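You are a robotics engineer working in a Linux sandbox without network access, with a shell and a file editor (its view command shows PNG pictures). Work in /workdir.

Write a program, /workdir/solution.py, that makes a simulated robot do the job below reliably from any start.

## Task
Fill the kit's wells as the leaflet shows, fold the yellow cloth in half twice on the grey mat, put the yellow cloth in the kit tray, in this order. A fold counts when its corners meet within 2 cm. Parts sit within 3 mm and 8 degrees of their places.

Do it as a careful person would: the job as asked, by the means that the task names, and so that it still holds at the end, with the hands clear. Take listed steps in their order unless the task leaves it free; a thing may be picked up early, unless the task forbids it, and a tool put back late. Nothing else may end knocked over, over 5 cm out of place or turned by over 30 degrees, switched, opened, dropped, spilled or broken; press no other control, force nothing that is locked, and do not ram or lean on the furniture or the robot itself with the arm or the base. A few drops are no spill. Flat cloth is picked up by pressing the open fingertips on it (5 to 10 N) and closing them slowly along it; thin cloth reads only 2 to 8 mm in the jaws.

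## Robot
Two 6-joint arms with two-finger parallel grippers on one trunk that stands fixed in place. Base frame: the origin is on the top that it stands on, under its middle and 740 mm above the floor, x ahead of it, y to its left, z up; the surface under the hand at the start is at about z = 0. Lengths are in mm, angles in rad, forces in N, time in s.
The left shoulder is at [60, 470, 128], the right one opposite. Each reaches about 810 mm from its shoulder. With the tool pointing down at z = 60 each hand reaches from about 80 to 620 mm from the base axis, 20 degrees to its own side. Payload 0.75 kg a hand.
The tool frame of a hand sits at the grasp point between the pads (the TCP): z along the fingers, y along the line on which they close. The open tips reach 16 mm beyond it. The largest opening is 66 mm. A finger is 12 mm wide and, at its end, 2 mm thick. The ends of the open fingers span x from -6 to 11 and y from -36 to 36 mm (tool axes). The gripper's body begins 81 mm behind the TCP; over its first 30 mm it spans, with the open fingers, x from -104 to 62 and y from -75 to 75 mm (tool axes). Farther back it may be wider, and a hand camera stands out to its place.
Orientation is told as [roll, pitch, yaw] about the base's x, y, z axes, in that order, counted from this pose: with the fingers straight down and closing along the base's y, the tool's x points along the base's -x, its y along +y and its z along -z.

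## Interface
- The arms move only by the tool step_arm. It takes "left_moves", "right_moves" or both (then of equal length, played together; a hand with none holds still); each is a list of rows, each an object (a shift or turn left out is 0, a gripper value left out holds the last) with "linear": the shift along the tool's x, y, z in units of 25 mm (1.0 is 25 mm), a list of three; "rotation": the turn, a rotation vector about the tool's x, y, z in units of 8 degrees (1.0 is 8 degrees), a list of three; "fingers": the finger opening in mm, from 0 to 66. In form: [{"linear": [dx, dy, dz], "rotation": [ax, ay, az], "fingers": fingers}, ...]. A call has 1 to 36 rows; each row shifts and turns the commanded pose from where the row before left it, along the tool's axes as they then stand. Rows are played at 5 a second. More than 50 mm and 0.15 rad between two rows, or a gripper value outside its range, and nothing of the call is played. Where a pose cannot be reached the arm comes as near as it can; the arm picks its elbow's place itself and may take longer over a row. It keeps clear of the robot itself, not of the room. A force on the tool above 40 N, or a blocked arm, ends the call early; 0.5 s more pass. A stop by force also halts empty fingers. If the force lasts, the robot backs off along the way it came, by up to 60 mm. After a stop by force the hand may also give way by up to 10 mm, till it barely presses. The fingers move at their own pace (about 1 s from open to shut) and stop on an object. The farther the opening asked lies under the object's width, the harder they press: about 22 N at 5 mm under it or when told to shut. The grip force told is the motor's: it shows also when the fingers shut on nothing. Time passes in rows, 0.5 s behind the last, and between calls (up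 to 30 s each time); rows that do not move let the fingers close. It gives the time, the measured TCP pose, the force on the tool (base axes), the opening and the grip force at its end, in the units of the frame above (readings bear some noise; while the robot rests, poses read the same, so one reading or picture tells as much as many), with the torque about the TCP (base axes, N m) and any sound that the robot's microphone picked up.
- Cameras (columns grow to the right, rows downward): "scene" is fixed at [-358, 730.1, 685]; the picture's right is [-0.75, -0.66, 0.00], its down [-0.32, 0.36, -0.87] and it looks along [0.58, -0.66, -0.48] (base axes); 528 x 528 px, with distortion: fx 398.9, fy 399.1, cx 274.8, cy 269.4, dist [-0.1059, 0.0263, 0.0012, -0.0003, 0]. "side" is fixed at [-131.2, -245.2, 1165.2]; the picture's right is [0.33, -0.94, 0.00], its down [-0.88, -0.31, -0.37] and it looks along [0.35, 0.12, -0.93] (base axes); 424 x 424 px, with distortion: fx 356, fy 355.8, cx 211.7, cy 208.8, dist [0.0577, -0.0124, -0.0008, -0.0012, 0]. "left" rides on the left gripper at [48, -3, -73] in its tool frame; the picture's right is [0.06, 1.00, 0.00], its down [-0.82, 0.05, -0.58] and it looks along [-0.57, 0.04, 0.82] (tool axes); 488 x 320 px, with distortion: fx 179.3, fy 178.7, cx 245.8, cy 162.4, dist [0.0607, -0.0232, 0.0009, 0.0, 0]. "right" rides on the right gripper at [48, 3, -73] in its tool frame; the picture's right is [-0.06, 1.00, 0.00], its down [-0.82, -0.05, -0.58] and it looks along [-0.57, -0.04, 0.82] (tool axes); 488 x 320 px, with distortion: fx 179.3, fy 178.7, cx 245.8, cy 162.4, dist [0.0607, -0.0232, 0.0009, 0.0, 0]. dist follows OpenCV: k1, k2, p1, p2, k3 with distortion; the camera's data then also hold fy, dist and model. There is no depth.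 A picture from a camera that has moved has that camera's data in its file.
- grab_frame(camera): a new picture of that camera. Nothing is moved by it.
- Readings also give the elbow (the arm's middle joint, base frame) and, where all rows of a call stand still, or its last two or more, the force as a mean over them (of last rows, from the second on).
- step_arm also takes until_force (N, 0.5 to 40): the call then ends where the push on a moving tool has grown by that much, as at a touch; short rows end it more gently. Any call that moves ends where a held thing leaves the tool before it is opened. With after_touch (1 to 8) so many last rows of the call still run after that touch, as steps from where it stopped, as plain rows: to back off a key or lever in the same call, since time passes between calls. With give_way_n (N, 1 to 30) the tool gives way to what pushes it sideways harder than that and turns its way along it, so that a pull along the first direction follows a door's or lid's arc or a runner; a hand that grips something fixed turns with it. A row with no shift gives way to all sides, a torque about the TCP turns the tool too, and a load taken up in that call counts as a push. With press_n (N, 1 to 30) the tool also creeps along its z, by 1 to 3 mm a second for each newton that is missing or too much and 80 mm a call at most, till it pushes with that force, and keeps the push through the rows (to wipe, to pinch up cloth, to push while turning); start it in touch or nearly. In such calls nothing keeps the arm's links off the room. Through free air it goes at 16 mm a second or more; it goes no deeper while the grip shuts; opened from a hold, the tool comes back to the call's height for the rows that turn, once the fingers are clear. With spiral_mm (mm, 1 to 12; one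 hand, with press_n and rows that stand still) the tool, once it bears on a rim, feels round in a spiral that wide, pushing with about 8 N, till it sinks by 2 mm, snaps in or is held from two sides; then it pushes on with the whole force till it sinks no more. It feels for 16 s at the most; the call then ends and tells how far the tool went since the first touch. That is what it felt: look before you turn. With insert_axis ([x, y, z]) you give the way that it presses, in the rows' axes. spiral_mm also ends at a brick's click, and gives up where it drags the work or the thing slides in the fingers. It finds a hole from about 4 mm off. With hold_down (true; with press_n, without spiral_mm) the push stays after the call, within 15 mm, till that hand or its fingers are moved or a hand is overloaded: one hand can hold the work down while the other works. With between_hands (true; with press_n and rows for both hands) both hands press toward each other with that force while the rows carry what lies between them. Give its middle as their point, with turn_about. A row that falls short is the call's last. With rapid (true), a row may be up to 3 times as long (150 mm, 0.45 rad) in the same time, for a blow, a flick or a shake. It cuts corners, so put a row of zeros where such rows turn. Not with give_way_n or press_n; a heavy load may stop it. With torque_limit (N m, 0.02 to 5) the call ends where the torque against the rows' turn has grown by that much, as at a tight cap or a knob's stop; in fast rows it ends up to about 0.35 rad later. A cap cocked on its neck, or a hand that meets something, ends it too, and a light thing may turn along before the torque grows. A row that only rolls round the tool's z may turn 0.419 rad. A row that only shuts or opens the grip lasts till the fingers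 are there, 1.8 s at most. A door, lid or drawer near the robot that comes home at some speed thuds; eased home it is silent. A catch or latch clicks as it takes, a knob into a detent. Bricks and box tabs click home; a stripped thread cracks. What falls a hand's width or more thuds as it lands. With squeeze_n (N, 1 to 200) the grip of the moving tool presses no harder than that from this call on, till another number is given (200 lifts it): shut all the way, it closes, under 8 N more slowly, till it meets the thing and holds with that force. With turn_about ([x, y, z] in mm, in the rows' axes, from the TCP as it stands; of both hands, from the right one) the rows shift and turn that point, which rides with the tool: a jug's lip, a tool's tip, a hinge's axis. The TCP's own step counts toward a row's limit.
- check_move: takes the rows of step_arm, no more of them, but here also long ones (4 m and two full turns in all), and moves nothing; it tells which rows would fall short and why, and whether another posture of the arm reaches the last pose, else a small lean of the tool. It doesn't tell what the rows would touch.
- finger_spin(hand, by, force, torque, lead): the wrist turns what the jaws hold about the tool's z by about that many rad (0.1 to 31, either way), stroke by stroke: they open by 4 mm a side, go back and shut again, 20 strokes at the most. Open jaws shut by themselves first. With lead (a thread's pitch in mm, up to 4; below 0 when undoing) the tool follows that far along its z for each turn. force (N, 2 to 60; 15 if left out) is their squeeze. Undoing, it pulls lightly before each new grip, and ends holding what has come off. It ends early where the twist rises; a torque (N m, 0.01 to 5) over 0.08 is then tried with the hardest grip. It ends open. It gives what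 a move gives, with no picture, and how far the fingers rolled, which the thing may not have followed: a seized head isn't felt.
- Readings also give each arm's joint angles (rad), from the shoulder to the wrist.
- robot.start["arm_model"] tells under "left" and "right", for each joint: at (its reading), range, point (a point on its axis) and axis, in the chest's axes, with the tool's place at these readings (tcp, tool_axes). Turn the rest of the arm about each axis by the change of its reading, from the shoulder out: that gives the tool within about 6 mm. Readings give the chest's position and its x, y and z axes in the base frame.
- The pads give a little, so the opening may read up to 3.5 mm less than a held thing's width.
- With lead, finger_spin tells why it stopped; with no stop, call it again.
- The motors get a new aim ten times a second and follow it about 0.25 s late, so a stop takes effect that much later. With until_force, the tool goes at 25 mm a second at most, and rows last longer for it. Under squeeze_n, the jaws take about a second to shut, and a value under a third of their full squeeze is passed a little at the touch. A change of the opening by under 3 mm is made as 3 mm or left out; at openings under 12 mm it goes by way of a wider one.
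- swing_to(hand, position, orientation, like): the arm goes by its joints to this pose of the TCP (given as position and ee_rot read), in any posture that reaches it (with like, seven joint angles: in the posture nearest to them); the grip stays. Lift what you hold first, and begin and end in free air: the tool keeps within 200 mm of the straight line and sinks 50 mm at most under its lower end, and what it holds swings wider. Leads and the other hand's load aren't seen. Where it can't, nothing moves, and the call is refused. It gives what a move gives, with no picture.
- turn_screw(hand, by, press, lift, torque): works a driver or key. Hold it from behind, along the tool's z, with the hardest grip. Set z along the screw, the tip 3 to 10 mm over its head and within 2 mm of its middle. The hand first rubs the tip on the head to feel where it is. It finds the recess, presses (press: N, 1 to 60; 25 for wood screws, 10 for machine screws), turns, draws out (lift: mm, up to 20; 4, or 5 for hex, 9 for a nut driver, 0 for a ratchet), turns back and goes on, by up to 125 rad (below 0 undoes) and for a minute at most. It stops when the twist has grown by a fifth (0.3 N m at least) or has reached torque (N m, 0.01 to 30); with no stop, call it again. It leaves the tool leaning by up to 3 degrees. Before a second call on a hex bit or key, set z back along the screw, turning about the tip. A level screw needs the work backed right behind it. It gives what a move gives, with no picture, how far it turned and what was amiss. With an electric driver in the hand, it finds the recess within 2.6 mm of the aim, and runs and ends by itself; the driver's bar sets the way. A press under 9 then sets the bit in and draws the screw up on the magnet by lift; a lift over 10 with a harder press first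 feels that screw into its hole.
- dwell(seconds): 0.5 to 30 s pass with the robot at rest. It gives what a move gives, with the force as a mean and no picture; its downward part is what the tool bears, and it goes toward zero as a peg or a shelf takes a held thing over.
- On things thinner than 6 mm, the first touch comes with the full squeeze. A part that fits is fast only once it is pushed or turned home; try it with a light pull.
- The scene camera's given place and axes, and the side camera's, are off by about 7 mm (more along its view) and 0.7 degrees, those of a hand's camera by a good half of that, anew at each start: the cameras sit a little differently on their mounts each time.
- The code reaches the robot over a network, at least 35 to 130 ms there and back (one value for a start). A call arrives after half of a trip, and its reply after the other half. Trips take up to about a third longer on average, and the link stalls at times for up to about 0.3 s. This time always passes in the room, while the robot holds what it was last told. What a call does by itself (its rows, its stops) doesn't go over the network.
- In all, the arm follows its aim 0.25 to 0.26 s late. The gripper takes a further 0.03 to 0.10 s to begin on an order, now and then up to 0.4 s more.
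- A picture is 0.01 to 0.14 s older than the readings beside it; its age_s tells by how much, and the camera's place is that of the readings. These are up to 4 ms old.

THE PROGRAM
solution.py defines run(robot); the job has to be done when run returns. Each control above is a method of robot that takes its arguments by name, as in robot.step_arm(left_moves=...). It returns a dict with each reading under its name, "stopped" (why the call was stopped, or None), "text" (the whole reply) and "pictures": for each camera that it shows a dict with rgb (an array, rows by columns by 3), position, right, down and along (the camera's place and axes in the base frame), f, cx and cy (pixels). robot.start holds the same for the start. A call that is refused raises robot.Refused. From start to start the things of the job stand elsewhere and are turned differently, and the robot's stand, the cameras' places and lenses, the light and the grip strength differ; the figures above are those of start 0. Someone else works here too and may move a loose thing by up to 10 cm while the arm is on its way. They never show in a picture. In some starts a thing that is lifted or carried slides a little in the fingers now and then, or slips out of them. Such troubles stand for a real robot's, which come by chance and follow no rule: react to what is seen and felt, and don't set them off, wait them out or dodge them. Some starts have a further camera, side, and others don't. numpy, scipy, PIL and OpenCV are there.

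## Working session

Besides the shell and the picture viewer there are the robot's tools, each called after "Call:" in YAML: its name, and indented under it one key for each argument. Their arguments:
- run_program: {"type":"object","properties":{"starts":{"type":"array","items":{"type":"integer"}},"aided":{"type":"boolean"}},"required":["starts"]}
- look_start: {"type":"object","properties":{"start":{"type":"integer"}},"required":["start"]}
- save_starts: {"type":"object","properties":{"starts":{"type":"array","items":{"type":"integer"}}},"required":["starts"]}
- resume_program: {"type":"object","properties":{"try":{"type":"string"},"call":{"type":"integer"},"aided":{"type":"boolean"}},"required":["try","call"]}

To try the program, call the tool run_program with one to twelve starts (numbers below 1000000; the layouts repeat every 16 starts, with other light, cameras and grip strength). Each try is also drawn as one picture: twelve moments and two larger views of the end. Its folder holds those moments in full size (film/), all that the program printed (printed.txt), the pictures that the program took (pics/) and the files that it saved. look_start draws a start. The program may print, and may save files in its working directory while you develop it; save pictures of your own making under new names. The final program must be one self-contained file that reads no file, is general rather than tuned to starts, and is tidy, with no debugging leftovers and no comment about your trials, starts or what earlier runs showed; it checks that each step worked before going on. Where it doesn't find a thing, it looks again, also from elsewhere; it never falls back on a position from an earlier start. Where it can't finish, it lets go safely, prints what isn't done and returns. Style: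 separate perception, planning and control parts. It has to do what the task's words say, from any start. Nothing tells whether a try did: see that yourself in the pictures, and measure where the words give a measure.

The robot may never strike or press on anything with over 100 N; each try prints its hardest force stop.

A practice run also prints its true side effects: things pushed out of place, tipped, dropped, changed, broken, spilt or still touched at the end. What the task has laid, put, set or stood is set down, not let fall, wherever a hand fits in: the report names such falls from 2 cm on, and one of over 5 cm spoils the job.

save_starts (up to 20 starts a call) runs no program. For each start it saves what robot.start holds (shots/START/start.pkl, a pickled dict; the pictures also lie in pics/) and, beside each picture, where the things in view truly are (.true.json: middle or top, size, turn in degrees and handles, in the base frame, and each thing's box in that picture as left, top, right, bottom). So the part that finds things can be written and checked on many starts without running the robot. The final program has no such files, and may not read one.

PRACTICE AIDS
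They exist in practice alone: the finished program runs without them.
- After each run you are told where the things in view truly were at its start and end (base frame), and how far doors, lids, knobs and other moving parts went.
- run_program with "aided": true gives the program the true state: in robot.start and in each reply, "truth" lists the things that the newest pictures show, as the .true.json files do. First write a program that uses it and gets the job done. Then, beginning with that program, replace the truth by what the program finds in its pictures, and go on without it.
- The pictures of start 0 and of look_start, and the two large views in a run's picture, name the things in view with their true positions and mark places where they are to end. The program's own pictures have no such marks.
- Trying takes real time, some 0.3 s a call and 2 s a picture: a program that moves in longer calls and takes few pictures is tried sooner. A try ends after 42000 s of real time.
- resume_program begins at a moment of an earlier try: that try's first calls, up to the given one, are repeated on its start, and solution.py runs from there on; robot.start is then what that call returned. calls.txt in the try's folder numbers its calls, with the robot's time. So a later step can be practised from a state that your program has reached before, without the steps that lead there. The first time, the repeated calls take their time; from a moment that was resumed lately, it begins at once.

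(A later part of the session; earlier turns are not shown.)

```bash
cd /workdir; cat src/55_cloth_plans.py
```

```text
# ======================================================================================
# Planning: sweeps with the cloth
# ======================================================================================

# How a hand may lean: about the line on which its fingers close, and toward the inner finger.
LEVEL_LEANS = grid([0, -7, 7, -14, 14, -21, 21, -28, 28], [0]) * DEG
FREE_LEANS = np.r_[grid([0, -7, 7, -14, 14, -21, 21, -28, 28, -38, 38, -50, 50], [0]), grid([0, -14, 14, -28, 28, -42, 42], [-18, 18]),
                   grid([0, -20, 20, -38, 38], [-38, 38])] * DEG
HOVER = 90.0
RELEASE_GAP, DRAW_OFF, PACKET_DRAW = 13.0, 24.0, 14.0
IMPOSSIBLE = -500


@dataclass
class Stop:
    """A place that the fingertips pass and the way from them in which the inner finger lies.

    The hand may turn from that way by play.  If it is to be level, both fingertips are equally high.
    """
    point: np.ndarray
    inner: np.ndarray
    play: float = 0.0
    level: bool = False


@dataclass
class Sweep:
    """The tool poses of one hand from its pinch to its release; side is that of the inner finger along the tool's y."""
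    poses: list
    surfaces: list
    side: int
    gap: float
    merit: float


def rate(room, ease=1.0):
    """What it costs to have this little room round an arm, and this little ease in its joints."""
    return room - 16 + 30 * np.minimum(ease - 0.3, 0) - 1e3 * ((room < 2) | (ease < 0.04))


class Choices:
    """All ways in which a hand can stand at each of its stops, and how good they are by room and reach."""

    def __init__(self, arm, scene, stops, gap, side):
        self.side, self.gap, self.stages = side, gap, []
        for stop in stops:
            body = tips = hand_points(gap if stop is stops[0] else 8)
            if stop is stops[-1] and self.stages:
                body = np.r_[body, hand_points(RELEASE_GAP + 5)[::2] - side * DRAW_OFF * Y]
            leans = FREE_LEANS if self.stages and not stop.level else LEVEL_LEANS
            stances = np.array([(*lean, turn) for lean in leans for turn in {0, -stop.play, stop.play}])
            yaw = bearing(side * stop.inner) - np.pi / 2
            poses = [tool_pose(stop.point, yaw + turn, pitch, -side * toward) * Pose(-TIP) for pitch, toward, turn in stances]
            lowest = 0.1 if self.stages else stop.point[2] + 0.1
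            poses = [pose.shifted(max(lowest - pose(tips)[:, 2].min(), 0) * Z) for pose in poses]
            joints = np.array([arm.joints(pose) for pose in poses])
            ease = np.array([arm.margin(q) for q in joints])
            kept = np.flatnonzero(ease >= min(0.04, ease.max()))
            poses, surfaces = [poses[index] for index in kept], np.float32([arm.surfaces(q, body) for q in joints[kept]])
            merit = rate(self.room(scene, surfaces), ease[kept]) - 5 * norm(stances[kept] * [1, 1.5, 3])
            if not self.stages:
                above = [arm.joints(pose.shifted(HOVER * Z)) for pose in poses]
                merit += rate(self.room(scene, np.array([arm.surfaces(q, body) for q in above])), np.array([arm.margin(q) for q in above])) / 2
                merit -= 20 * stances[kept, 0] ** 2
            good = np.argsort(-merit)[:40]
            self.stages.append(([poses[index] for index in good], joints[kept][good], surfaces[good], merit[good], stances[kept, 0][good]))

    @staticmethod
    def room(scene, surfaces):
        return room_for(scene, np.maximum(surfaces[:, 0], [-np.inf, -np.inf, 0]))

    def best(self, stiffness, others=None):
        """The best sweep, if twisting the cloth costs stiffness and the other arm has these surfaces at the stops."""
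        totals, trails, last = np.zeros(1), [[]], None
        for index, (_, joints, surfaces, merit, pitches) in enumerate(self.stages):
            if others is not None:
                merit = merit + rate(room_beside(others[index], surfaces))
            table = totals[:, None] + merit
            if last is not None:
                steps = abs(last[0][:, None] - joints)[..., 3:].max(-1)
                table = table - 6 * steps - 1e3 * (steps > 2.6) - stiffness * abs(last[1][:, None] - pitches)
            totals, trails, last = table.max(0), [trails[before] + [choice] for choice, before in enumerate(table.argmax(0))], (joints, pitches)
        chosen = list(zip(self.stages, trails[totals.argmax()]))
        return Sweep([stage[0][choice] for stage, choice in chosen], [stage[2][choice] for stage, choice in chosen],
                     self.side, self.gap, totals.max())


def merit_of(sweeps):
    return sum(sweep.merit for sweep in sweeps.values())


def best_sweeps(arms, scene, stops, gap, stiffness):
    """The best way to take one hand, or both together, through their stops, leaning as room and reach need."""
    choices = {name: [Choices(arms[name], scene, own, gap, side) for side in (1, -1)] for name, own in stops.items()}

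    def best(name, others=None):
        return max((choice.best(stiffness, others) for choice in choices[name]), key=lambda sweep: sweep.merit)

    alone = {name: best(name) for name in stops}
    if len(stops) == 1 or merit_of(alone) < IMPOSSIBLE:
        return alone
    plans = []
    for first, second in itertools.permutations(stops):
        plan = {first: best(first, [[stop.point + np.outer(np.arange(0, 240, 20), Z)] * 2 for stop in stops[second]])}
        for name, other in ((second, first), (first, second), (second, first)):
            plan[name] = best(name, plan[other].surfaces)
        plans.append(plan)
    return max(plans, key=merit_of)


def is_clear_between(arms, scene, sweeps):
    """Whether there is room and reach on the legs from stop to stop too."""
    paths = joint_paths(arms, {name: sweep.poses for name, sweep in sweeps.items()}, 200)
    surfaces = {name: np.array([arms[name].surfaces(q, hand_points(8)) for q in path]) for name, path in paths.items()}
    if len(sweeps) == 2 and min(room_beside(*pair) for pair in zip(*surfaces.values())) <= 0:
        return False
    return all(Choices.room(scene, surfaces[name]).min() > 0 and min(map(arms[name].margin, path)) > -0.1 for name, path in paths.items())


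def plan_sweeps(arms, scene, stops, gap, stiffness=0.0):
    """The sweeps through the stops; None if there is no room or reach for them."""
    for part in ({name: own[:1] for name, own in stops.items()}, stops):
        sweeps = best_sweeps(arms, scene, part, gap, stiffness)
        if merit_of(sweeps) < IMPOSSIBLE:
            return None
    if not is_clear_between(arms, scene, sweeps):
        LOG("not clear between")
        return None
    return sweeps


# ======================================================================================
# Planning: what to do with the cloth
# ======================================================================================

SPREAD_GAP, FOLD_GAP, ARCH_GAP, STOW_GAP = 42, 44, 62, 38
ARCH_DRAW, ARCH_HEIGHTS = 45, {"right": 22, "left": 13}
# How far from the packet's free end the inner finger stands to clasp its fold, and how high that is lifted to smooth it.
CLASP_REACH, SMOOTHING_HEIGHT = 131, 55
# Where the folded edge is laid, the best place first, and the way there: x in that place's frame, z, and a swerve in degrees.
STRIP_PLACES = [placed(x, y, -37 * DEG) * Pose(50 * X) for x, y in ((210, 112), (212, 124), (198, 112), (200, 126), (225, 124))]
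STRIP_WAY = [(-178, 155, 0), (-158, 129, 0), (-113, 117, 0), (-22, 26, 0), (0, 7, 0)]
PACKET_PLACES = [placed(x, y, yaw * DEG) for x, y, yaw in ((182, 58, -128), (190, 55, -135), (172, 72, -135), (195, 70, -128), (172, 58, -150))]
PACKET_WAY = [(-190, 155, -20), (-170, 129, -20), (-133, 116, 0), (-48, 25, 0), (-30, 11, 0), (0, 9, 0)]
BEHIND_FOLD = -57 * X
OPENING_PLACE = np.array([230.0, 140.0, 0.0])


@dataclass
class Move:
    """Something to do with the cloth: the hands' sweeps, where its middle will lie then, and how hard the fingertips press at first."""
    kind: str
    sweeps: dict
    middle: np.ndarray
    force: float

    @property
    def is_drag(self):
        """Whether the cloth is only drawn over the table, from one stop to another."""
        return all(len(sweep.poses) == 2 for sweep in self.sweeps.values())

    @property
    def summit(self):
        """The number of the highest stop, at which the cloth is left a moment to come to rest."""
        return int(np.argmax([pose(TIP)[2] for pose in next(iter(self.sweeps.values())).poses]))


def turning(start, end, share):
    return heading(bearing(start) + share * wrap(bearing(end) - bearing(start)))


def line_across(start, end):
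    """A frame midway between two points with its y toward the second, and half their distance."""
    return placed(*(start + end)[:2] / 2, bearing(np.cross(end - start, Z))), norm(end - start) / 2


def middle_line(outline, way):
    """The same for the line that halves the cloth across this way."""
    tips = outline.quad(way)
    return line_across(*(tips[[0, 3]] + tips[[1, 2]]) / 2)


def gate_of(scene):
    """A frame in the gap between the mast and the nearest part in its well, with its x on the way into the tray's bay."""
    part = min(PARTS, key=lambda part: norm(scene.tray(part.well.p)))
    well = at_height(scene.tray(part.well.p), 0)
    return line_across(ROBOT_FOOTPRINTS[0][2] * unit(well), well - part.radius * unit(well))[0]


def edge_options(outline, creased):
    """Pairs of corners to lift the cloth by, anticlockwise, those first that are likeliest to be the ends of one of its edges.

    Each comes with whether that is sure, which it isn't near the creased places.
    """
    corners, options = outline.corners(), []
    merits = {corner: corner.merit * all(norm((corner.tip - place)[:2]) > 70 for place in creased) for corner in corners}
    for first, second in itertools.permutations(corners, 2):
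        edge, way = outline.edge(first, second), unit(second.tip - first.tip)
        if len(edge) <= len(outline.points) / 2 and 225 < norm(second.tip - first.tip) < 345:
            passed = max([c.merit for c in corners if 0 < (c.place - first.place) % len(outline.points) < len(edge) + 30], default=0)
            bow = abs(np.cross(edge - first.tip, way)[:, 2]).max()
            straight, whole = np.exp(-(bow / 30) ** 2), np.exp(-((norm(np.diff(edge, axis=0)).sum() - CLOTH_SIDE) / 30) ** 2)
            sure = min(merits[first], merits[second]) > 0.45 + 0.2 * way[1] and bow < 24 and whole > 0.5
            options.append((merits[first] + merits[second] + straight + whole - 0.5 * passed + sure * (3 - way[1] / 2), first, second, sure))
    return [option[1:] for option in sorted(options, key=lambda option: -option[0])]


def spread_stops(pinches, place):
    """Stops that lift the cloth till it hangs from both hands, and lay it out along a frame's x, with the held edge tucked in at its origin."""
    way = np.sign(place.R[0, 0])
    ends = np.array([pinches[name].point for name in ("right", "left")])
    across, half, stops = unit(ends[1] - ends[0]), norm(ends[1] - ends[0]) / 2, {}
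    inner = np.sign(pinches["left"].inner @ np.cross(across, Z)) * way * place.R[:, 0]
    path = [(-268, 300), (-258, 240), (-215, 218), (-113, 105), (-40, 25), (0, 6)]
    for name, side in (("right", -1), ("left", 1)):
        pinch = pinches[name]
        halfway = (ends.mean(0) + place(path[0][0] * X)) / 2 + side * (half - 3) * turning(across, way * place.R[:, 1], 0.5)
        stops[name] = [pinch, Stop(pinch.point - side * 3 * across + 70 * Z, pinch.inner, 20 * DEG),
                       Stop(halfway + 220 * Z, turning(pinch.inner, inner, 0.5), 20 * DEG)]
        stops[name] += [Stop(place([x, way * side * half, z]), inner) for x, z in path]
    return stops


def folding_stops(line, spots, place, way):
    """Stops that pinch the cloth at spots along a frame's y, lift it till its halves hang together, and lay it down by a way to a place.

    Its free end brushes the table in passing and so trails flat, and the rest comes down drawn tight.
    With a swerve the left hand starts farther back, turned by that angle about the right one, and so brushes longer.
    """
    stops = {}
    for name, y in spots.items():
        slack = y - np.sign(y)
        stops[name] = [Stop(line(y * Y), -line.R[:, 0]), Stop(line([0, slack, 153]), -line.R[:, 0])]
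        for x, z, swerve in way:
            frame = place * placed(x, spots["right"], swerve * DEG)
            stops[name].append(Stop(frame([0, slack - spots["right"], z]), -frame.R[:, 0], level=z < 30))
    return stops


def skimming(layers):
    """How far above the table the fingertips begin to feel for the top one of so many layers."""
    return (3.5 + layers) * Z if layers else 0 * Z


def in_a_row(made, kind):
    return len(list(itertools.takewhile(lambda move: move.startswith(kind), made[::-1])))


class ClothPlanner:
    """Gives the moves for which there is room and reach, the best first."""

    def __init__(self, arms, scene):
        self.arms, self.scene = arms, scene
        far_edge = grid([132], np.linspace(-170, 170, 12), [5])
        squares = [placed(x, 165, 0) for x in range(255, 210, -5)]
        self.square = next((square for square in squares if room_for(scene, square(far_edge)) > 10), squares[-1])

    def next_moves(self, outline, form, spoilt, made, left_at):
        """Moves that bring the job on from a form of the cloth, or undo it if it is spoilt.

        made lists the kinds of move so far, and left_at is where the fingers last let go.
        """
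        if spoilt:
            is_strip = outline.shape()[0][-1] > 0.75 * CLOTH_SIDE
            yield from self.openings(outline) if is_strip else self.peels(outline)
            yield from self.shifts(outline, OPENING_PLACE)
        elif form != SHEET:
            yield from {STRIP: self.second_folds, PACKET: self.smoothings, NEAT_PACKET: self.stows}[form](outline)
            yield from self.shifts(outline, (STRIP_PLACES if form == STRIP else PACKET_PLACES)[0](BEHIND_FOLD))
        elif outline.has_form(SHEET, np.clip(1.5 * (len(made) - 7), 0, 12)):
            yield from self.first_folds(outline)
        if spoilt or form == SHEET:
            yield from self.opening_moves(outline, made, left_at)

    def opening_moves(self, outline, made, left_at):
        pulled, slid, share = in_a_row(made, "pull"), in_a_row(made, "slide"), outline.area / CLOTH_SIDE ** 2
        if (in_a_row(made, "spread") and share > 0.75) or (0 < slid < 3 and share < 0.95):
            way = 1 if made[-1].endswith("near") else -1
            for sign in (1, -1):
                yield from itertools.islice(self.unrollings(outline, sign * way), 1)
        pulls = self.pulls(outline, left_at[-1] if pulled else np.inf)
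        if len(made) < 2 or (share > 0.9 and pulled < 4):
            yield from itertools.islice(pulls, 1)
        doubled = share < 0.7 and any(kind.startswith("spread") for kind in made)
        for first, second, sure in edge_options(outline, [] if pulled or slid else left_at)[:5]:
            if (sure and share > 0.4) or pulled >= (3 if doubled else 5):
                LOG("EDGE", sure, [(c.tip[:2], WHICH(c)) for c in (first, second)])
                yield from itertools.islice(self.spreads(outline, [first.tip, second.tip], 2 * doubled if sure else 3), 1)
        yield from pulls

    def moves(self, kind, stops, middle, gap, force, stiffness=20):
        """The move through these stops, or none if it can't be made."""
        sweeps = plan_sweeps(self.arms, self.scene, stops, gap, stiffness)
        return [Move(kind, sweeps, middle, force)] if sweeps else []

    def drags(self, kind, point, shift, middle):
        """Moves that draw a point of the cloth along under the shut fingertips of either hand."""
        for name, yaw in itertools.product(self.arms, np.array([0, 90, 45, -45]) * DEG):
            yield from self.moves(kind, {name: [Stop(place, heading(yaw), level=True) for place in (point, point + shift)]}, middle, 0, 6)

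    def lies_free(self, points, margin):
        """Whether these points are on the mat and clear of all things."""
        return room_for(self.scene, points + margin * Z) > margin and (abs(self.scene.mat.inverse()(points)[:, :2]) <= MAT_HALF[:2] + 1).all()

    def pull_options(self, outline, last):
        """Corners and shifts to draw them outward by, those first that take up most slack and leave the cloth nearest to its place."""
        corners, options = outline.outer_corners(), []
        for index, corner in enumerate(corners):
            others = np.roll([other.tip for other in corners], -index, 0)[1:]
            spans, full = norm(corner.tip - others), (CLOTH_SIDE - 4) * np.sqrt([1, 2, 1])
            ways = unit(np.linspace(unit(corner.tip - others[0]), unit(corner.tip - others[2]), 9))
            for shift in (ways[:, None] * np.arange(30, 340, 15)[:, None]).reshape(-1, 3):
                goal = corner.tip + shift
                drawn = norm(goal - others)
                tips = np.r_[[goal], goal + np.minimum(drawn, full)[:, None] * unit(others - goal)]
                taken_up = np.minimum(drawn - spans, np.maximum(np.minimum(4 * (full - spans - 6), 1.2 * (full - spans) + 30), 0))
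                merit = taken_up @ [1, 0.5, 1] * (0.6 + 0.4 * corner.merit) * (0.4 if norm(corner.tip - last) < 60 else 1)
                (x, y, _), middle = self.square.inverse()([goal, tips.mean(0)])
                merit -= norm(middle * [1, 0.6, 0]) ** 2 / 60 + (abs(x) - 0.75 * abs(y)) ** 2 / 80 + 0.05 * norm(shift)
                if x < 146 and y < 222:
                    options.append((merit, corner, shift, tips))
        for _, corner, shift, tips in sorted(options, key=lambda option: -option[0]):
            trail = np.r_[np.linspace(tips, np.roll(tips, 1, 0), 12).reshape(-1, 3), np.linspace(corner.tip, tips[0], 12)]
            if room_for(self.scene, trail + 6 * Z) > 6 and self.lies_free(tips[:1], 6):
                yield corner, shift

    def pulls(self, outline, last):
        """Moves that draw a corner outward over the table."""
        for corner, shift in itertools.islice(self.pull_options(outline, last), 0, 90, 3):
            point = outline.foothold(corner.tip, corner.inward, 12)
            if point is not None:
                LOG("PULL", corner.tip, shift, WHICH(corner), round(norm(point - corner.tip)))
                yield from itertools.islice(self.drags("pull", point, shift, self.square(-20 * X)), 1)

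    def shifts(self, outline, goal):
        """Moves that draw the folded cloth to a goal by its leading edge."""
        shift = goal - outline.centre
        lead = outline.points[(unit(outline.points - outline.centre) @ shift).argmax()]
        return self.drags("shift", lead - 25 * unit(shift), shift, goal) if norm(shift) > 25 else []

    def spreads(self, outline, tips, layers):
        """Moves that lift the cloth by a pair of corners and lay it out, away from the robot or toward it.

        Where there may be several layers, they skim the top one, a little farther in.
        """
        inner = np.cross(Z, unit(tips[1] - tips[0]))
        points = [outline.foothold(tip, inner, SPREAD_GAP + 14 * bool(layers)) for tip in tips]
        if any(point is None for point in points) or norm(points[0] - points[1]) < 190:
            return
        options = [("spread away", ("right", "left"), placed(103, 0, 0))]
        options += [("spread near", ("left", "right"), placed(x, y, np.pi)) for x, y in ((-155, 40), (-145, 30), (-130, 30), (-120, 10))]
        for kind, names, place in options:
            pinches = {name: Stop(point + skimming(layers), inner, 15 * DEG * bool(layers)) for name, point in zip(names, points)}
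            place = self.square * place
            if unit(pinches["left"].point - pinches["right"].point)[1] > -0.2:
                yield from self.moves(kind, spread_stops(pinches, place), place(-130 * X), SPREAD_GAP, 0 if layers else 5, stiffness=0)

    def unrollings(self, outline, way):
        """Moves that draw the spread cloth away (way 1) or near (-1), so that a tuck in the trailing edge rolls out."""
        edge, _ = line_across(*outline.quad(way * X)[1:3])
        for shift in grid([65, 50], [0, 20, -20, 40, -40, 60, -60], [0]) @ edge.R.T:
            if self.lies_free(outline.points[::10] + shift, 4):
                stops = [Stop(edge(-25 * X) + step, edge.R[:, 1]) for step in (0, shift)]
                yield from self.moves("slide away" if way > 0 else "slide near", {"left": stops}, outline.centre + shift, 60, 6)

    def openings(self, outline):
        """Moves that spread a strip out again by the corners of its top layer."""
        along = outline.long_way(Y)
        left, right = outline.quad(np.cross(Z, along))[1:3]
        for inset in (26, 40, 12):
            yield from itertools.islice(self.spreads(outline, [left - inset * along, right + inset * along], 2), 1)

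    def peels(self, outline):
        """Moves that skim the packet's top layer at its free end and draw it away from the fold, which so rolls open."""
        gate, tray = gate_of(self.scene), self.scene.tray
        end = line_across(*outline.quad(gate.R[:, 0])[[0, 3]])[0]
        in_tray = (abs(tray.inverse()(end(42 * X))) < TRAY_RIM).all()
        start = end([42, 0, TRAY_FLOOR * in_tray]) + skimming(4)
        if in_tray:
            via = [Stop(gate([x, 0, 62]), gate.R[:, 0], 15 * DEG) for x in (40, -25)]
            options = [(via, gate * Pose(x * X)) for x in (-240, -210, -180)]
        else:
            ways = heading(np.array([80, 72, 88, 64, 96, 110]) * DEG)
            options = [([], placed(*(start + 310 * way)[:2], bearing(-way))) for way in ways]
            options = [option for option in options if room_for(self.scene, option[1](grid(np.arange(-50, 300, 10), [-80, 80], [8]))) > 8]
        for via, place in options:
            stops = [Stop(start, end.R[:, 0], 15 * DEG), Stop(start + end.R @ [-15, 0, 38], end.R[:, 0], 15 * DEG)] + via
            stops += [Stop(place([x, 0, z]), place.R[:, 0], 15 * DEG) for x, z in ((-25, 45), (0, 10))]
            yield from self.moves("peel", {"right" if in_tray else "left": stops}, place(110 * X), SPREAD_GAP, 0)

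    def first_folds(self, outline):
        """Moves that pinch the flat cloth at both ends of its middle line, and lay it down as a strip."""
        line, half = middle_line(outline, X)
        for place in STRIP_PLACES:
            stops = folding_stops(line, {"right": 20 - half, "left": half - 20}, place, STRIP_WAY)
            yield from self.moves("first fold", stops, place(BEHIND_FOLD), FOLD_GAP, 8)

    def second_folds(self, outline):
        """Moves that pinch both layers of the strip at the ends of its middle line, and lay it down as a packet that faces the gate."""
        line, half = middle_line(outline, outline.long_way(gate_of(self.scene).R[:, 0]))
        for place in PACKET_PLACES:
            stops = folding_stops(line * Pose(ARCH_DRAW * Y), {"right": half - 14, "left": 18 - half}, place, PACKET_WAY)
            for name, (first, *_) in stops.items():
                stops[name][:1] = [Stop(first.point + shift, first.inner, level=True) for shift in (-ARCH_DRAW * line.R[:, 1], ARCH_HEIGHTS[name] * Z)]
            yield from self.moves("second fold", stops, place(BEHIND_FOLD), FOLD_GAP, 8)

    def clasps(self, kind, outline, way, middle):
        """Moves that take the packet by its fold and draw it along what lies ahead of a way, so low that it never hangs."""
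        gate = gate_of(self.scene)
        tips = outline.quad(gate.R[:, 0])
        back, edge = (tips[0] + tips[3]) / 2, line_across(*tips[1:3])[0]
        for deeper, height, force in ((0, 5, 0), (4, 4, 0), (12, 0, 7)):
            point = edge([edge.inverse()(back)[0] + CLASP_REACH + STOW_GAP / 2 - deeper, 0, height])
            point += self.scene.floor_at(point) * Z
            ahead = [stop for stop in way[:-3] if (stop.point - point) @ gate.R[:, 0] > 10] + way[-3:]
            stops = [Stop(point, -edge.R[:, 0]), Stop(point + edge.R @ [5, 0, 25], -edge.R[:, 0])] + ahead
            yield from self.moves(kind, {"right": stops}, middle, STOW_GAP, force)

    def smoothings(self, outline):
        """Moves that lift the packet's fold and lay it down a little farther on, so that its layers even out and tucked corners open."""
        place = gate_of(self.scene) * Pose([-55, -10, 0])
        way = [Stop(place([x, 0, z]), -place.R[:, 0], 12 * DEG, level=z < 20) for x, z in ((-48, SMOOTHING_HEIGHT), (-14, 26), (0, 10))]
        return self.clasps("smooth", outline, way, place(BEHIND_FOLD))

    def stows(self, outline):
        """Moves that draw the packet over the rim into the tray's bay."""
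        gate, tray = gate_of(self.scene), self.scene.tray
        way = [Stop(gate([x, 0, z]), -gate.R[:, 0]) for x, z in ((-25, 53), (40, 58))]
        way += [Stop(tray(point), tray.R @ heading(turn * DEG), level=point[2] < 40) for point, turn in
                (((-42, 55, 58), 75), ((-38, -10, 48), 90), ((-34, -42, 30), 90), ((-32, -62, TRAY_FLOOR + 10), 90))]
        return self.clasps("stow", outline, way, at_height(tray(-32 * X), 0))


def cloth_lookouts(arm, spot, spread):
    """Tool poses from which a hand's camera sees the table round a spot, strip by strip, from as nearly above as it can."""
    toward = np.sign(arm.shoulder[1])
    poses = []
    for x, y in np.array([(-0.45, 0.95), (0.45, 0.3), (-0.45, -0.3), (0.45, -0.95)]) * [spread, toward * spread]:
        target = at_height(spot, 0) + [x, y, 0]
        options = (gaze(arm, target + [0, toward * 70, height] + back * unit((arm.shoulder - target) * [1, 1, 0]), target, -toward * 90 * DEG)
                   for back in (0, 40, -40, 80, -80, 120, 170, 230, 300) for height in (330, 290))
        poses += itertools.islice((pose for pose in options if arm.margin(arm.joints(pose)) > 0.06), 1)
    return poses


def gaze(arm, eye, spot, yaw):
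    """A tool pose with the camera at eye that has a spot in the part of its picture that the fingers leave free."""
    level = tool_pose([0, 0, 0], yaw).R
    sight, wanted = level @ unit([-0.25, 0, 1]), unit(spot - eye)
    R = rotation(unit(np.cross(sight, wanted)) * np.arccos(sight @ wanted)) @ level
    return Pose(eye - R @ arm.mount.p, R)
```

```bash
cd /workdir; cat src/45_find_cloth.py; cat src/60_control.py
```

```text
# ======================================================================================
# Perception: the cloth
# ======================================================================================

# The forms that the cloth takes in turn, and for each the least and the greatest lengths of its sides, its greatest skew in
# degrees and the greatest stray of its outline.
SHEET, STRIP, PACKET, NEAT_PACKET = range(4)
FORMS = {SHEET: (286, 312, 4, 10.5), STRIP: ([138, 138, 280, 280], [156, 156, 312, 312], 5, 14),
         PACKET: (128, 166, 7, 14), NEAT_PACKET: (134, 158.5, 4.7, 7)}


@dataclass(eq=False)
class Corner:
    """A corner of the cloth's outline: its tip, the way into it, how much it looks like one of the cloth's own, and its place on the outline."""
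    tip: np.ndarray
    inward: np.ndarray
    merit: float
    place: int


class Outline:
    """The outline of the cloth within a square round a spot, each place as the views from most nearly above show it."""

    def __init__(self, views, scene, spot, half, cell, height=1.5):
        self.origin, count = at_height(spot, height) - [half, half, 0], int(2 * half / cell)
        axis = (np.arange(count) + 0.5) * cell - 0.5
        points = self.origin + np.stack(np.meshgrid(axis, axis, [0]), -1)[:, :, 0]
        values, weights = [], []
        for view in views:
            pixels, sight = view.project(points).astype(np.float32), points - view.pose.p
            values.append(cv2.remap(view.yellowness, pixels, None, cv2.INTER_LINEAR))
            weights.append(view.lookup(view.hidden, pixels)[1] * (300 * sight[..., 2] / norm(sight) ** 2) ** 16)
        best = np.max(weights, 0)
        value = np.average(values, 0, np.array(weights) + 1e-30)
        value[(best == 0) | (abs(scene.leaflet.inverse()(points)) < LEAFLET_HALF + 9 * Z).all(-1)] = 0
        size = (int(count * cell),) * 2
        self.unseen = cv2.copyMakeBorder(cv2.resize(np.uint8(best == 0), size)[1:-1, 1:-1], 1, 1, 1, 1, cv2.BORDER_CONSTANT, value=1)
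        sheen = (value > 0.18) & (abs(scene.mat.inverse()(points)) < MAT_HALF + [-8, -8, 99]).all(-1)
        value = np.maximum(value, 0.6 * cv2.erode(np.uint8(sheen), np.ones((3, 3)), iterations=int(4 / cell)))
        mask = np.uint8(cv2.resize(value.astype(np.float32), size, interpolation=cv2.INTER_CUBIC) > 0.45)
        contours = cv2.findContours(mask, cv2.RETR_EXTERNAL, cv2.CHAIN_APPROX_NONE)[0]
        contour = max(contours, key=cv2.contourArea, default=np.zeros((1, 1, 2), np.int32))
        self.area = cv2.contourArea(contour)
        self.mask = cv2.drawContours(np.zeros_like(mask), [contour], 0, 1, -1)
        self.centre = self.origin * [1, 1, 0] + np.r_[np.argwhere(self.mask).mean(0)[::-1], 0]
        self.points = self.origin * [1, 1, 0] + self.evened(contour[::-1, 0])
        self.sure = self.at(cv2.dilate(self.unseen, np.ones((7, 7))), self.points) == 0

    @staticmethod
    def evened(contour):
        """Points 1 mm apart on a closed line of cells."""
        line = gaussian_filter1d(contour.astype(float), 1, axis=0, mode="wrap")
        line = np.r_[line, line[:1]]
        run = np.r_[0, np.cumsum(norm(np.diff(line, axis=0)))]
        steps = np.arange(0, max(run[-1], 1))
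        return np.c_[np.interp(steps, run, line[:, 0]), np.interp(steps, run, line[:, 1]), 0 * steps]

    def at(self, image, points):
        cells = np.clip(np.rint(points - self.origin).astype(int), 0, len(image) - 1)
        return image[cells[..., 1], cells[..., 0]]

    def along(self, place, steps):
        return self.points[(place + np.asarray(steps)) % len(self.points)]

    def corners(self):
        """The outline's outward corners, anticlockwise: the sharp ones, and those whose tip is tucked in."""
        places, found = np.arange(len(self.points)), []
        for step, corner_at in ((12, self.sharp_corner), (40, self.blunt_corner)):
            ahead, behind = (unit(self.along(places, sign * step) - self.points) for sign in (1, -1))
            opening = np.arctan2(np.cross(ahead, behind)[:, 2], (ahead * behind).sum(1)) % (2 * np.pi)
            sharpest = (opening == minimum_filter1d(opening, 7 + 2 * step, mode="wrap")) & (opening < 150 * DEG)
            found += map(corner_at, np.flatnonzero(sharpest & minimum_filter1d(self.sure, 31, mode="wrap")))
        kept = []
        for corner in sorted(found, key=lambda corner: -corner.merit):
            if all(norm(self.points[corner.place] - self.points[other.place]) > 28 for other in kept):
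                kept.append(corner)
        return sorted(kept, key=lambda corner: corner.place)

    def outer_corners(self):
        """Four different corners that lie far out along the diagonals, anticlockwise from the near right one; the cloth's own go first."""
        ways = heading((np.arange(4) - 1.5) * np.pi / 2)
        corners = self.corners() + [self.sharp_corner(place) for place in (self.points @ ways.T).argmax(0)]
        tips = np.array([corner.tip for corner in corners])
        merits = tips @ ways.T + [[50 * corner.merit] for corner in corners]
        fours = itertools.product(*np.argsort(-merits, 0)[:5].T)
        return [corners[index] for index in max(fours, key=lambda four: merits[four, range(4)].sum() - 1e3 * (pdist(tips[list(four)]) < 30).sum())]

    def arms_at(self, place, first, last):
        """The outline's two stretches on either side of a place: their middles and ways, the angle between them and how crooked they are."""
        arms = np.array([self.along(place, sign * np.arange(first, last)) for sign in (1, -1)])
        half = (last - first) // 2
        middles, ways = arms.mean(1), unit(arms[:, half:].mean(1) - arms[:, :half].mean(1))
        angle = np.arctan2(np.cross(*ways)[2], ways[0] @ ways[1]) % (2 * np.pi)
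        return middles, ways, angle, abs(np.cross(arms - middles[:, None], ways[:, None])[..., 2]).mean()

    def sharp_corner(self, place):
        middles, ways, angle, crooked = self.arms_at(place, 4, 27)
        blunt = abs(np.cross(self.points[place] - middles, ways)[:, 2]).mean()
        merit = np.exp(-((angle - 88 * DEG) / (30 * DEG)) ** 2 - (crooked / 0.8) ** 2 - (blunt / 3.5) ** 2)
        return Corner(self.points[place], unit(ways.sum(0)), merit, place)

    def blunt_corner(self, place):
        middles, ways, angle, crooked = self.arms_at(place, 30, 90)
        if abs(angle - 88 * DEG) > 45 * DEG:
            return self.sharp_corner(place)
        tip = middles[0] + ways[0] * np.cross(middles[1] - middles[0], ways[1])[2] / np.sin(angle)
        merit = 0.6 * np.exp(-((angle - 85 * DEG) / (30 * DEG)) ** 2 - (crooked / 2) ** 2 - (norm(self.points - tip).min() / 25) ** 2)
        return Corner(tip, unit(ways.sum(0)), merit, place) if merit > 0.1 else self.sharp_corner(place)

    def edge(self, first, second):
        """The outline from one corner on to another."""
        return np.r_[[first.tip], self.along(first.place, np.arange(30, (second.place - first.place) % len(self.points) - 29)), [second.tip]]

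    def foothold(self, tip, inner, gap):
        """The place nearest to a corner at which both fingertips, open by gap along inner, stand on the cloth; None if there is none."""
        axes = np.array([inner, np.cross(Z, inner)])
        steps = grid(np.arange(10, 75, 1.5), np.arange(-54, 55, 1.5))
        feet = np.r_[[(-gap / 2 - 7, 0)], grid([-gap / 2, gap / 2], [-13, 13])] @ axes
        steps = steps[self.at(self.mask, tip + steps[:, None] @ axes + feet).all(1)]
        return tip + steps[(abs(steps) @ [2.5, 1]).argmin()] @ axes if len(steps) else None

    def side_line(self, start, end):
        """The straight line, in homogeneous form, that fits the outline between two of its corners."""
        x, y, _ = placed(*start[:2], bearing(end - start)).inverse()(self.points).T
        near = self.points[(abs(y) < 25) & (x > 15) & (x < norm(end - start) - 15)]
        along_x, along_y, x, y = cv2.fitLine(np.float32(np.r_[near, [start, end]][:, :2]), cv2.DIST_HUBER, 0, 0.01, 0.001).ravel().astype(float)
        return np.cross([x, y, 1], [along_x, along_y, 0])

    def quad(self, way):
        """The points in which the lines of the four sides meet, anticlockwise, the first side running most nearly in this way."""
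        turn = cv2.minAreaRect(self.points[:, :2].astype(np.float32))[2] * DEG
        tips = self.points[(self.points @ heading(turn + (np.arange(4) + 0.5) * np.pi / 2).T).argmax(0)]
        lines = np.array([self.side_line(*ends) for ends in zip(tips, np.roll(tips, -1, 0))])
        meets = np.cross(np.roll(lines, 1, 0), lines)
        tips = np.nan_to_num(meets / (meets[:, 2:] + 1e-9)) * [1, 1, 0]
        return np.roll(tips, -(unit(np.roll(tips, -1, 0) - tips) @ way).argmax(), 0)

    def long_way(self, toward):
        """The way in which the quad's longer sides run, the one of the two that leads more toward another."""
        tips = self.quad(X)
        along = unit(max(tips[[1, 2]].sum(0) - tips[[0, 3]].sum(0), tips[[2, 3]].sum(0) - tips[[0, 1]].sum(0), key=norm))
        return along * np.sign(along @ toward)

    def shape(self):
        """The lengths of the quad's sides from the shortest up, how far its corners are from square, and how far the outline strays from it."""
        tips = self.quad(X)
        sides = np.roll(tips, -1, 0) - tips
        beyond = np.cross(self.points[:, None] - tips, unit(sides))[..., 2]
        return np.sort(norm(sides)), np.arcsin(abs((unit(sides) * np.roll(unit(sides), 1, 0)).sum(1)).max()), abs(beyond.max(1)).max()

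    def has_form(self, form, slack=0.0):
        """Whether the outline is that of the cloth lying in this form, to within some slack."""
        sides, skew, stray = self.shape()
        least, most, most_skew, most_stray = FORMS[form]
        return (sides > np.subtract(least, slack)).all() and (sides < most).all() and skew < (most_skew + slack / 4) * DEG and stray < most_stray + slack

    def lies_in_bay(self, tray):
        x, y, _ = tray.inverse()(self.points).T
        return -TRAY_RIM[0] < x.min() and x.max() < FOAM_FRONT + 8 and abs(y).max() < TRAY_RIM[1]

    def has_moved(self, view):
        """Whether a view shows bare table well inside the outline."""
        inside = np.argwhere(cv2.erode(self.mask, np.ones((21, 21)))[::4, ::4])[:, ::-1] * 4
        values, seen = view.lookup(view.yellowness, view.project(self.origin + np.c_[inside, np.zeros(len(inside))]))
        LOG("bare", seen.sum(), (values[seen] < 0.12).sum())
        return (values[seen] < 0.12).sum() > 25 + 0.03 * seen.sum()


# ======================================================================================
# Control: moving the hands
# ======================================================================================

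ROW_SHIFT, ROW_TURN, MOST_ROWS = 25.0, 8 * DEG, 36
OTHER = {"left": "right", "right": "left"}
OUT_OF_REACH = "out of reach"
PARKS = {"left": tool_pose([300, 400, 230], -60 * DEG), "right": tool_pose([260, -330, 230], 45 * DEG)}


class Hand:
    """One arm as it is driven: where it is, and what it has been told.

    The joints stop short of their aim by their friction and hang below it by the arm's weight, so
    the pose that is commanded leads the wanted one by both.
    """

    PLAY = np.array([4.5, 8, 8, 0.5, 1, 5]) * 1e-3
    GIVE = np.array([0, 2.2, 3.2, 13, 13, 0]) * 1e-6

    def __init__(self, name, start):
        self.name = name
        self.arm = Arm(start["arm_model"][name], np.array(start["chest position"]))
        self.take(start)
        self.arm.mount = self.read.inverse() * View(start["pictures"][name]).read_pose
        self.command = self.read
        self.lead, self.bias = np.zeros(6), np.zeros(6)
        self.aim, self.push = self.joints, 0.0

    def take(self, reply):
        roll, pitch, yaw = reply[self.name + "_ee_rot"]
        self.read = tool_pose(reply[self.name + "_position"], yaw, pitch, roll)
        self.joints = self.arm.read_joints(self.read)
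        self.gap = reply[self.name + "_finger_gap"]
        self.holds = reply[self.name + "_gripper_force"] > 4 and self.gap > 0.7
        self.force = np.array(reply[self.name + "_wrist_force"])

    @property
    def pose(self):
        """Where the tool truly is."""
        return self.arm.true_pose(self.joints)

    @property
    def goal(self):
        """Where the tool was last meant to be."""
        return self.arm.true_pose(self.aim)

    @property
    def surfaces(self):
        return self.arm.surfaces(self.joints, hand_points(self.gap))

    def sag(self, q):
        return np.array([0, 0.002 + 0.018 * self.arm.levers(q)[0], 0.010, 0, 0, 0])

    def give(self, q):
        """How far the joints give way to the force with which the fingertips are to push on the table."""
        if not self.push:
            return 0
        heights = np.array([self.arm.read_pose(q + step)(TIP)[2] for step in 1e-3 * np.eye(6)]) - self.arm.read_pose(q)(TIP)[2]
        return self.GIVE * self.push * heights * 1e3

    def row_to(self, q):
        """The row that brings the joints from their last aim to q, or as far toward it as a row can."""
        self.lead = np.clip(self.lead + 5 * (q - self.aim), -self.PLAY, self.PLAY)
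        self.aim = q
        step = self.command.inverse() * self.arm.read_pose(self.arm.within_reach(q + self.lead + self.bias - self.sag(q) - self.give(q)))
        shift, turn = step.p, rotation_vector(step.R)
        share = 1 / max(norm(shift) / 49.5, norm(turn) / 0.148, 1)
        self.command = self.command * Pose(share * shift, rotation(share * turn))
        return {"linear": (share * shift / ROW_SHIFT).tolist(), "rotation": (share * turn / ROW_TURN).tolist()}

    def restart(self, command):
        """Goes on from where the joints are, the robot's commanded pose being this one."""
        self.command, self.aim = command, self.joints
        self.lead, self.bias = np.zeros(6), np.zeros(6)

    def go_on(self):
        """Goes on after the robot has made the pose in which it rests its commanded one."""
        self.command, self.aim, self.bias = self.read, self.joints, self.sag(self.joints)

    def accept(self):
        """Takes the place where the joints have come to rest as their aim, without moving them."""
        self.bias = self.arm.read_joints(self.command) - self.joints - self.lead + self.sag(self.joints)
        self.aim = self.joints


class Driver:
    """Plays paths of true tool poses on the robot and takes pictures."""

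    def __init__(self, robot):
        self.robot = robot
        self.hands = {name: Hand(name, robot.start) for name in ("left", "right")}
        self.arms = {name: hand.arm for name, hand in self.hands.items()}

    def take(self, reply):
        for hand in self.hands.values():
            hand.take(reply)
        return reply

    def look(self, camera):
        view = View(self.robot.grab_frame(camera=camera)["pictures"][camera])
        if camera in self.hands:
            hand = self.hands[camera]
            view.hand, view.gap = camera, hand.gap
            view.joints = hand.arm.read_joints(view.read_pose * hand.arm.mount.inverse())
            view.pose = hand.arm.true_pose(view.joints) * hand.arm.true_mount()
            view.hide_fingers(hand.arm.true_mount())
            view.hide_small(self.hands[OTHER[camera]].surfaces[0], 16)
        return view

    def synchronise(self, name):
        """Makes the commanded pose known again, by a swing to where the hand is."""
        hand = self.hands[name]
        hand.restart(hand.arm.read_pose(hand.arm.within_reach(hand.joints - hand.sag(hand.joints))))
        angles = Rotation.from_matrix(hand.command.R @ POINTING_DOWN).as_euler("xyz")
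        try:
            self.take(self.robot.swing_to(hand=name, position=hand.command.p.tolist(), orientation=angles.tolist()))
        except self.robot.Refused:
            LOG("refused sync")

    def play(self, paths, gaps=None, **options):
        """Plays lists of joint angles, one for each row, and gives why that was stopped, if it was.

        gaps gives a hand's opening, or a list of openings for the rows.
        """
        count = max(len(path) for path in paths.values())
        for first in range(0, count, MOST_ROWS):
            moves, commanded = {}, {}
            for name, path in paths.items():
                hand, rows = self.hands[name], []
                commanded[name] = [hand.command]
                for index in range(first, min(first + MOST_ROWS, count)):
                    rows.append(hand.row_to(path[min(index, len(path) - 1)]))
                    commanded[name].append(hand.command)
                    if gaps and name in gaps:
                        openings = np.atleast_1d(gaps[name])
                        rows[-1]["fingers"] = float(np.clip(openings[min(index, len(openings) - 1)], 0, FULL_GAP))
                moves[name + "_moves"] = rows
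            reply = self.take(self.robot.step_arm(**moves, **options))
            stopped = reply["stopped"]
            if stopped:
                for name in paths:
                    hand = self.hands[name]
                    if "on the row's line" in stopped:
                        hand.restart(nearest_on_path(commanded[name], hand.read.p))
                    else:
                        hand.go_on()
                return stopped
            short = [name for name in paths if any(key.startswith(name + " hand out of reach") for key in reply)]
            for name in short:
                LOG("SHORT", [v for k, v in reply.items() if "out of reach" in k])
                self.synchronise(name)
            if short:
                return OUT_OF_REACH
        return None

    def move(self, routes, speed=200.0, gaps=None, rest=0, **options):
        """Moves hands together along straight lines through poses, and waits rest rows."""
        routes = {name: [self.hands[name].goal] + (route if isinstance(route, list) else [route]) for name, route in routes.items()}
        paths = joint_paths(self.arms, routes, speed)
        return self.play({name: path + path[-1:] * rest for name, path in paths.items()}, gaps, **options)

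    def swing(self, scene, name, pose, gap):
        """Takes a hand that stands free to a pose, keeping clear of all things and of the other arm."""
        hand = self.hands[name]
        for _ in range(3):
            rows = free_swing(hand.arm, scene, hand.aim, hand.arm.joints(pose), hand_points(max(gap, hand.gap)), self.hands[OTHER[name]].surfaces)
            if self.play({name: rows}, {name: gap}) in (None, OUT_OF_REACH):
                return
            self.move({name: hand.goal.shifted(25 * Z)}, speed=60)
        raise Hindered("a hand met something")

    def settle(self, goals, point=TIP, tolerance=0.6, tries=3, upright=0.3):
        """Corrects hands that stand free near their goals till a point of the tool is within tolerance; its height counts by upright."""
        for _ in range(tries):
            off = {}
            for name, goal in goals.items():
                self.hands[name].accept()
                miss = self.hands[name].pose(point) - goal(point)
                if norm(miss * [1, 1, upright]) > tolerance:
                    off[name] = goal if upright else goal.shifted(np.clip(miss[2], -3, 3) * Z)
            if not off:
                return
            self.move(off, speed=20)

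    def grip(self, gaps, **options):
        """Opens or shuts fingers where the hands stand."""
        self.take(self.robot.step_arm(**{name + "_moves": [{"fingers": float(gap)}] for name, gap in gaps.items()}, **options))

    def shut_slowly(self, names):
        """Shuts hands in small steps where they stand."""
        first = max(self.hands[name].gap for name in names)
        rows = [{"fingers": float(gap)} for gap in np.r_[np.linspace(first, 13, 2 + int(first / 7))[1:], 0, 0]]
        if self.take(self.robot.step_arm(**{name + "_moves": rows for name in names}))["stopped"]:
            for name in names:
                self.hands[name].go_on()
            self.slide_fingers(dict.fromkeys(names, 0), 0)

    def slide_fingers(self, sides, gap, **options):
        """Opens or shuts hands slowly, moving each so that its finger on one side (1 or -1, along y) stays put, or rises to keep the other up."""
        hands = {name: self.hands[name] for name in sides}
        starts = {name: (hand.goal, hand.gap) for name, hand in hands.items()}

        def pose_at(name, opening):
            start, first = starts[name]
            shift = sides[name] * (first - opening) / 2 * start.R[:, 1]
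            return start.shifted(shift + max(-2 * shift[2], 0) * (opening > first) * Z)

        for _ in range(4):
            ends = {name: np.maximum([hand.gap, gap], 13) for name, hand in hands.items()}
            count = 2 + int(max(np.ptp(pair) for pair in ends.values()) / 5.5)
            openings = {name: np.r_[np.linspace(*ends[name], count)[int(hand.gap > 13):], gap, gap] for name, hand in hands.items()}
            paths = {name: [hand.arm.joints(pose_at(name, opening)) for opening in openings[name]] for name, hand in hands.items()}
            if not self.play(paths, openings, **options):
                return

    def press(self, names, force):
        """Pushes fingertips that have just been set on the table down with a force."""
        for name in names:
            hand = self.hands[name]
            hand.aim, hand.push = hand.arm.joints(hand.goal.shifted(np.clip(hand.pose(TIP)[2] - 1, 0, 3) * Z)), force
        self.play({name: [self.hands[name].aim] * 2 for name in names})

    def relax(self):
        for hand in self.hands.values():
            hand.push = 0.0

    def retire(self):
        """Sets down what the hands hold, opens them and takes them clear of all things."""
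        self.relax()
        for name, hand in self.hands.items():
            self.synchronise(name)
            if hand.holds:
                self.move({name: hand.goal.shifted(-hand.goal(TIP)[2] * Z)}, speed=22, until_force=6)
                self.grip({name: min(hand.gap + 15, FULL_GAP)})
            self.move({name: hand.goal.shifted(max(150 - hand.goal.p[2], 0) * Z)}, speed=80)


class Worker:
    """Moves one hand about among the things on the table."""

    def __init__(self, driver, scene, name):
        self.driver, self.scene, self.name = driver, scene, name
        self.hand = driver.hands[name]
        self.load = np.zeros((0, 3))

    def move(self, route, gap=None, **options):
        return self.driver.move({self.name: route}, gaps=None if gap is None else {self.name: gap}, **options)

    def travel(self, goal, gap=None, without=()):
        """Brings the hand over all things to the goal, or as near above it as there is room."""
        body = np.r_[hand_points(gap or self.hand.gap), hand_points(self.hand.gap), self.load]
        route = route_over(self.hand.arm, self.scene, self.hand.goal, goal, body, 14, without)
        if route[0].p[2] > self.hand.goal.p[2] + 3:
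            self.move(route[0], speed=120)
        return self.move(route[1:], gap)

    def look_round(self, spots, gap=None, without=()):
        """Views of these spots of the table, each from two sides and from above all parts."""
        views = []
        for spot in spots:
            for pose in lookouts(self.hand.arm, spot):
                self.travel(pose, gap, without)
                views.append(self.driver.look(self.name))
        return views
```

```bash
cd /workdir; cat dev/job.py; echo ------; sed -n 1,200p dev/harness.py; echo -----; tail -80 exps/041.py | head -100; ls exps old; cat dev/f2tab.py
```

```text
"""the whole job under the harness: logs the truth beside what the program sees"""
import os,re
from harness import *
from prog import *
START=int(re.search(r'start(\d+)',os.getcwd()).group(1)) if 'start' in os.getcwd() else 0
def ints(a): return np.round(a).astype(int).tolist()
class TimeUp(BaseException): pass
def apart(r):
    C=r.corners(); return np.sort(norm(C[:,None]-C)[np.triu_indices(4,1)])
def hooks(r,cap=1e9,after=None):
    """after(r,cloth) runs after each look"""
    r.keep.update(looks=[],snaps=[]); survey0=P.survey; make0=P.Cloth.make; r.move=r.made=None
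    def survey(d):
        scene,o=survey0(d); tc=r.truth['kit tray']['centre']; r.off=scene.tray*placed(tc[0],tc[1],0).inverse(); r.d=d
        r.keep.update(arms=d.arms,scene=scene,off=r.off); return scene,o
    def make(c,move): r.move=move; make0(c,move); r.made=move
    def which(c):
        dist=norm((r.off(r.corners())-c.tip)[:,:2]); return f'c{dist.argmin()}@{dist.min():.0f} m{c.merit:.2f}'
    def looked(c,n):
        idx=[i for i,x in enumerate(r.calls) if x['name']=='grab_frame'][-n]; C=r.off(r.corners()); t=r.truth['yellow cloth']; s,sk,st=c.outline.shape()
        m=r.made; r.made=None; kind=m.kind if m else 'none'; r.keep['looks'].append((kind,idx,len(r.calls)))
        seen=('| seen',round(c.outline.area/900),ints(s),round(sk/DEG,1),round(st,1),'ok' if c.outline.has_form(c.form) else 'not')
        if kind in ('first fold','second fold','smooth','stow'):
            end,way=(np.mean([s.poses[i](TIP) for s in m.sweeps.values()],0) for i in (-1,-2)); laid=placed(*end[:2],bearing(end-way))
            r.say('RESULT',kind,'pairs',ints(apart(r)),'C',ints(laid.inverse()(C)),t['top_z'],*seen)
        else: r.say('LOOK',kind,n,ints(C),ints(apart(r)),t['lies_open'],t['top_z'],*seen)
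        if after: after(r,c,kind)
        if r.time>cap and (c.form==0 or c.spoilt): raise TimeUp
    def snap(tag):
        m=r.move; sw=m.sweeps
        if not (tag in ('second fold pinch','clasp down','smooth pinch','stow pinch','smooth land') or (tag.endswith('pinch') and not m.force)): return
        n0=len(r.calls); [r.d.look(n) for n in (min(sw),'scene')]; r.keep['snaps'].append((tag,n0,len(r.calls))); C=r.off(r.corners())
        if m.kind=='second fold':
            a,b=(sw[n].poses[1 if tag.endswith(('tent','down','sunk','pinch')) else -1](TIP) for n in ('left','right')); f=line_across(a,b)[0]
        elif m.kind in ('smooth','stow'):
            p=r.d.hands['right'].pose; f=placed(*p(TIP)[:2],bearing(-sw['right'].side*p.R[:,1]))
        else: f=Pose()
        r.say(tag,ints(f.inverse()(C)),[ints(f.inverse()(r.d.hands[n].pose(TIP))) for n in sorted(sw)],[r.d.hands[n].gap for n in sorted(sw)],r.truth['yellow cloth']['top_z'])
    P.survey,P.Cloth.make,P.WHICH,P.LOOKED,P.SNAP=survey,make,which,looked,snap
def job(cap=1e9,after=None,before=None):
    def body(r):
        hooks(r,cap,after)
        if before: before(r)
        P.print=lambda *a: (r.say('PRINT',*a),print(*a))
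        try: P.run(r)
        except TimeUp: r.say('time up')
    return harnessed(body)
------
import sys,pickle,time,traceback,shutil
sys.path.insert(0,'/workdir/dev')
import numpy as np
import prog as P
np.set_printoptions(precision=1,suppress=True,linewidth=200)
class Proxy:
    """records every call; keeps the truth; say() writes to log.txt"""
    def __init__(s,robot):
        s._r=robot; s.start=robot.start; s.Refused=robot.Refused; s.calls=[]; s.truth={}; s.t0=time.time(); s.time=0; s.f=open('log.txt','w'); s.keep={}; s.n=0; s.dump=open('log.pkl','wb')
        s._note('start',{},robot.start); shutil.copy('/workdir/dev/prog.py','prog_used.py')
    def _note(s,name,kw,r):
        for t in r.get('truth',[]) or []:
            if 'centre' in t and not(t['name']=='leaflet' and t['centre'][1]>500): s.truth[t['name']]=t
        s.time=r.get('time',s.time); s.last=r
        pickle.dump(dict(name=name,kw=kw,reply=dict(r),truth=dict(s.truth),time=s.time),s.dump); s.calls.append(dict(name=name))
    def __getattr__(s,name):
        if name.startswith('_'): raise AttributeError(name)
        def call(**kw):
            r=getattr(s._r,name)(**kw); s.n+=1; s._note(name,kw,r)
            if r.get('stopped') and 'until_force' not in kw: s.say('STOP',r['stopped'][:150])
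            return r
        return call
    def say(s,*a): print(f'[{s.n} {s.time:.0f}s]',*a,file=s.f,flush=True)
    def corners(s): return np.array(s.truth['yellow cloth']['own_corners'])
    def save(s): pickle.dump(dict(keep=s.keep),s.dump); s.dump.flush(); s.say('real',round(time.time()-s.t0))
def harnessed(body):
    def run(robot):
        r=Proxy(robot); P.LOG=r.say; P.ROBOT=r
        try: body(r)
        except BaseException: r.say(traceback.format_exc()); print(traceback.format_exc().splitlines()[-1][:80])
        finally: r.save()
    return run
-----
import sys; sys.path.insert(0,'/workdir/dev')
from job import *
state=dict(forced=0)
def before(r):
    P.CLASP_REACH,P.SMOOTHING_HEIGHT=(128,131,134)[START%3],(55,70)[START%2]; r.say('PARAM',P.CLASP_REACH,P.SMOOTHING_HEIGHT)
def after(r,c,kind):
    if kind=='peel': state['forced']=1
    wanted='smooth' if START%12<4 else 'stow'
    if kind==wanted and r.time<600 and not state['forced'] and c.outline.has_form(c.form):
        state['forced']=1; c.spoilt=True; r.say('FORCED')
run=job(860,after,before)
exps:
019_bench.py
021.py
024.py
025.py
028.py
029.py
031.py
032.py
033.py
034.py
035.py
036.py
037.py
038.py
039.py
040.py
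041.py

old:
032
033
034
035
037
038
039
040
041
45_scoop.py
55_scoop.py
84_scoop.py
import re,glob,sys,ast,numpy as np
np.set_printoptions(linewidth=200)
for f in sorted(sum((glob.glob(f'/workdir/runs/{r}_start*/log.txt') for r in sys.argv[1:]),[])):
    pin=None; g=[]
    for l in open(f):
        if 'MOVE second fold' in l: g=[]; pin=None; mv=re.findall(r"'(left|right)': \(array\([^)]*\), array\(\[([^\]]*)\]",l); lean={n:round(np.degrees(np.arccos(-float(v.split(',')[2])/100))) for n,v in mv}
        if 'touch r' in l: touch=l.split('touch r')[1].strip()
        if 'pinched' in l: g.append(re.findall(r'([lr]) (-?\d+)N gap ([\d.]+)',l))
        m=re.search(r'second fold pinch (\[\[.*?\]\]) (\[\[.*?\]\]) (\[.*?\]) ([\d.]+)',l)
        if m: pin=[ast.literal_eval(x) for x in m.groups()]
        m=re.search(r'RESULT second fold pairs (\[.*?\]) C (\[\[.*?\]\]) ([\d.]+) \| seen \d+ (.*)',l)
        if m and pin:
            pairs,C,top=[ast.literal_eval(x) for x in m.groups()[:3]]; C=np.array(C); P,H=np.array(pin[0]),np.array(pin[1])
            o=np.lexsort((-P[:,2],P[:,0]<0)); P=P[o]; C=C[o]   # +x: T,B ; -x: T,B
            Tb,Bb,Tt,Bt=C
            print(f.split('/')[-2].replace('_start',' '),f'{pairs[-1]:3d}','asymT/B',P[0,0]+P[2,0]-2*H[0,0],P[1,0]+P[3,0]-2*H[0,0],'rot',P[1,1]-P[3,1],'lenT/B',P[0,0]-P[2,0],P[1,0]-P[3,0],'z',H[:,2],'g',g[0][0][2],pin[2],'lean',lean['right'],lean['left'],'| halves',(Bt-Bb)[:2],'Tt',(Tt-Bt)[:2],'Tb',(Tb-Bb)[:2],'top',int(top),m.group(4))
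```

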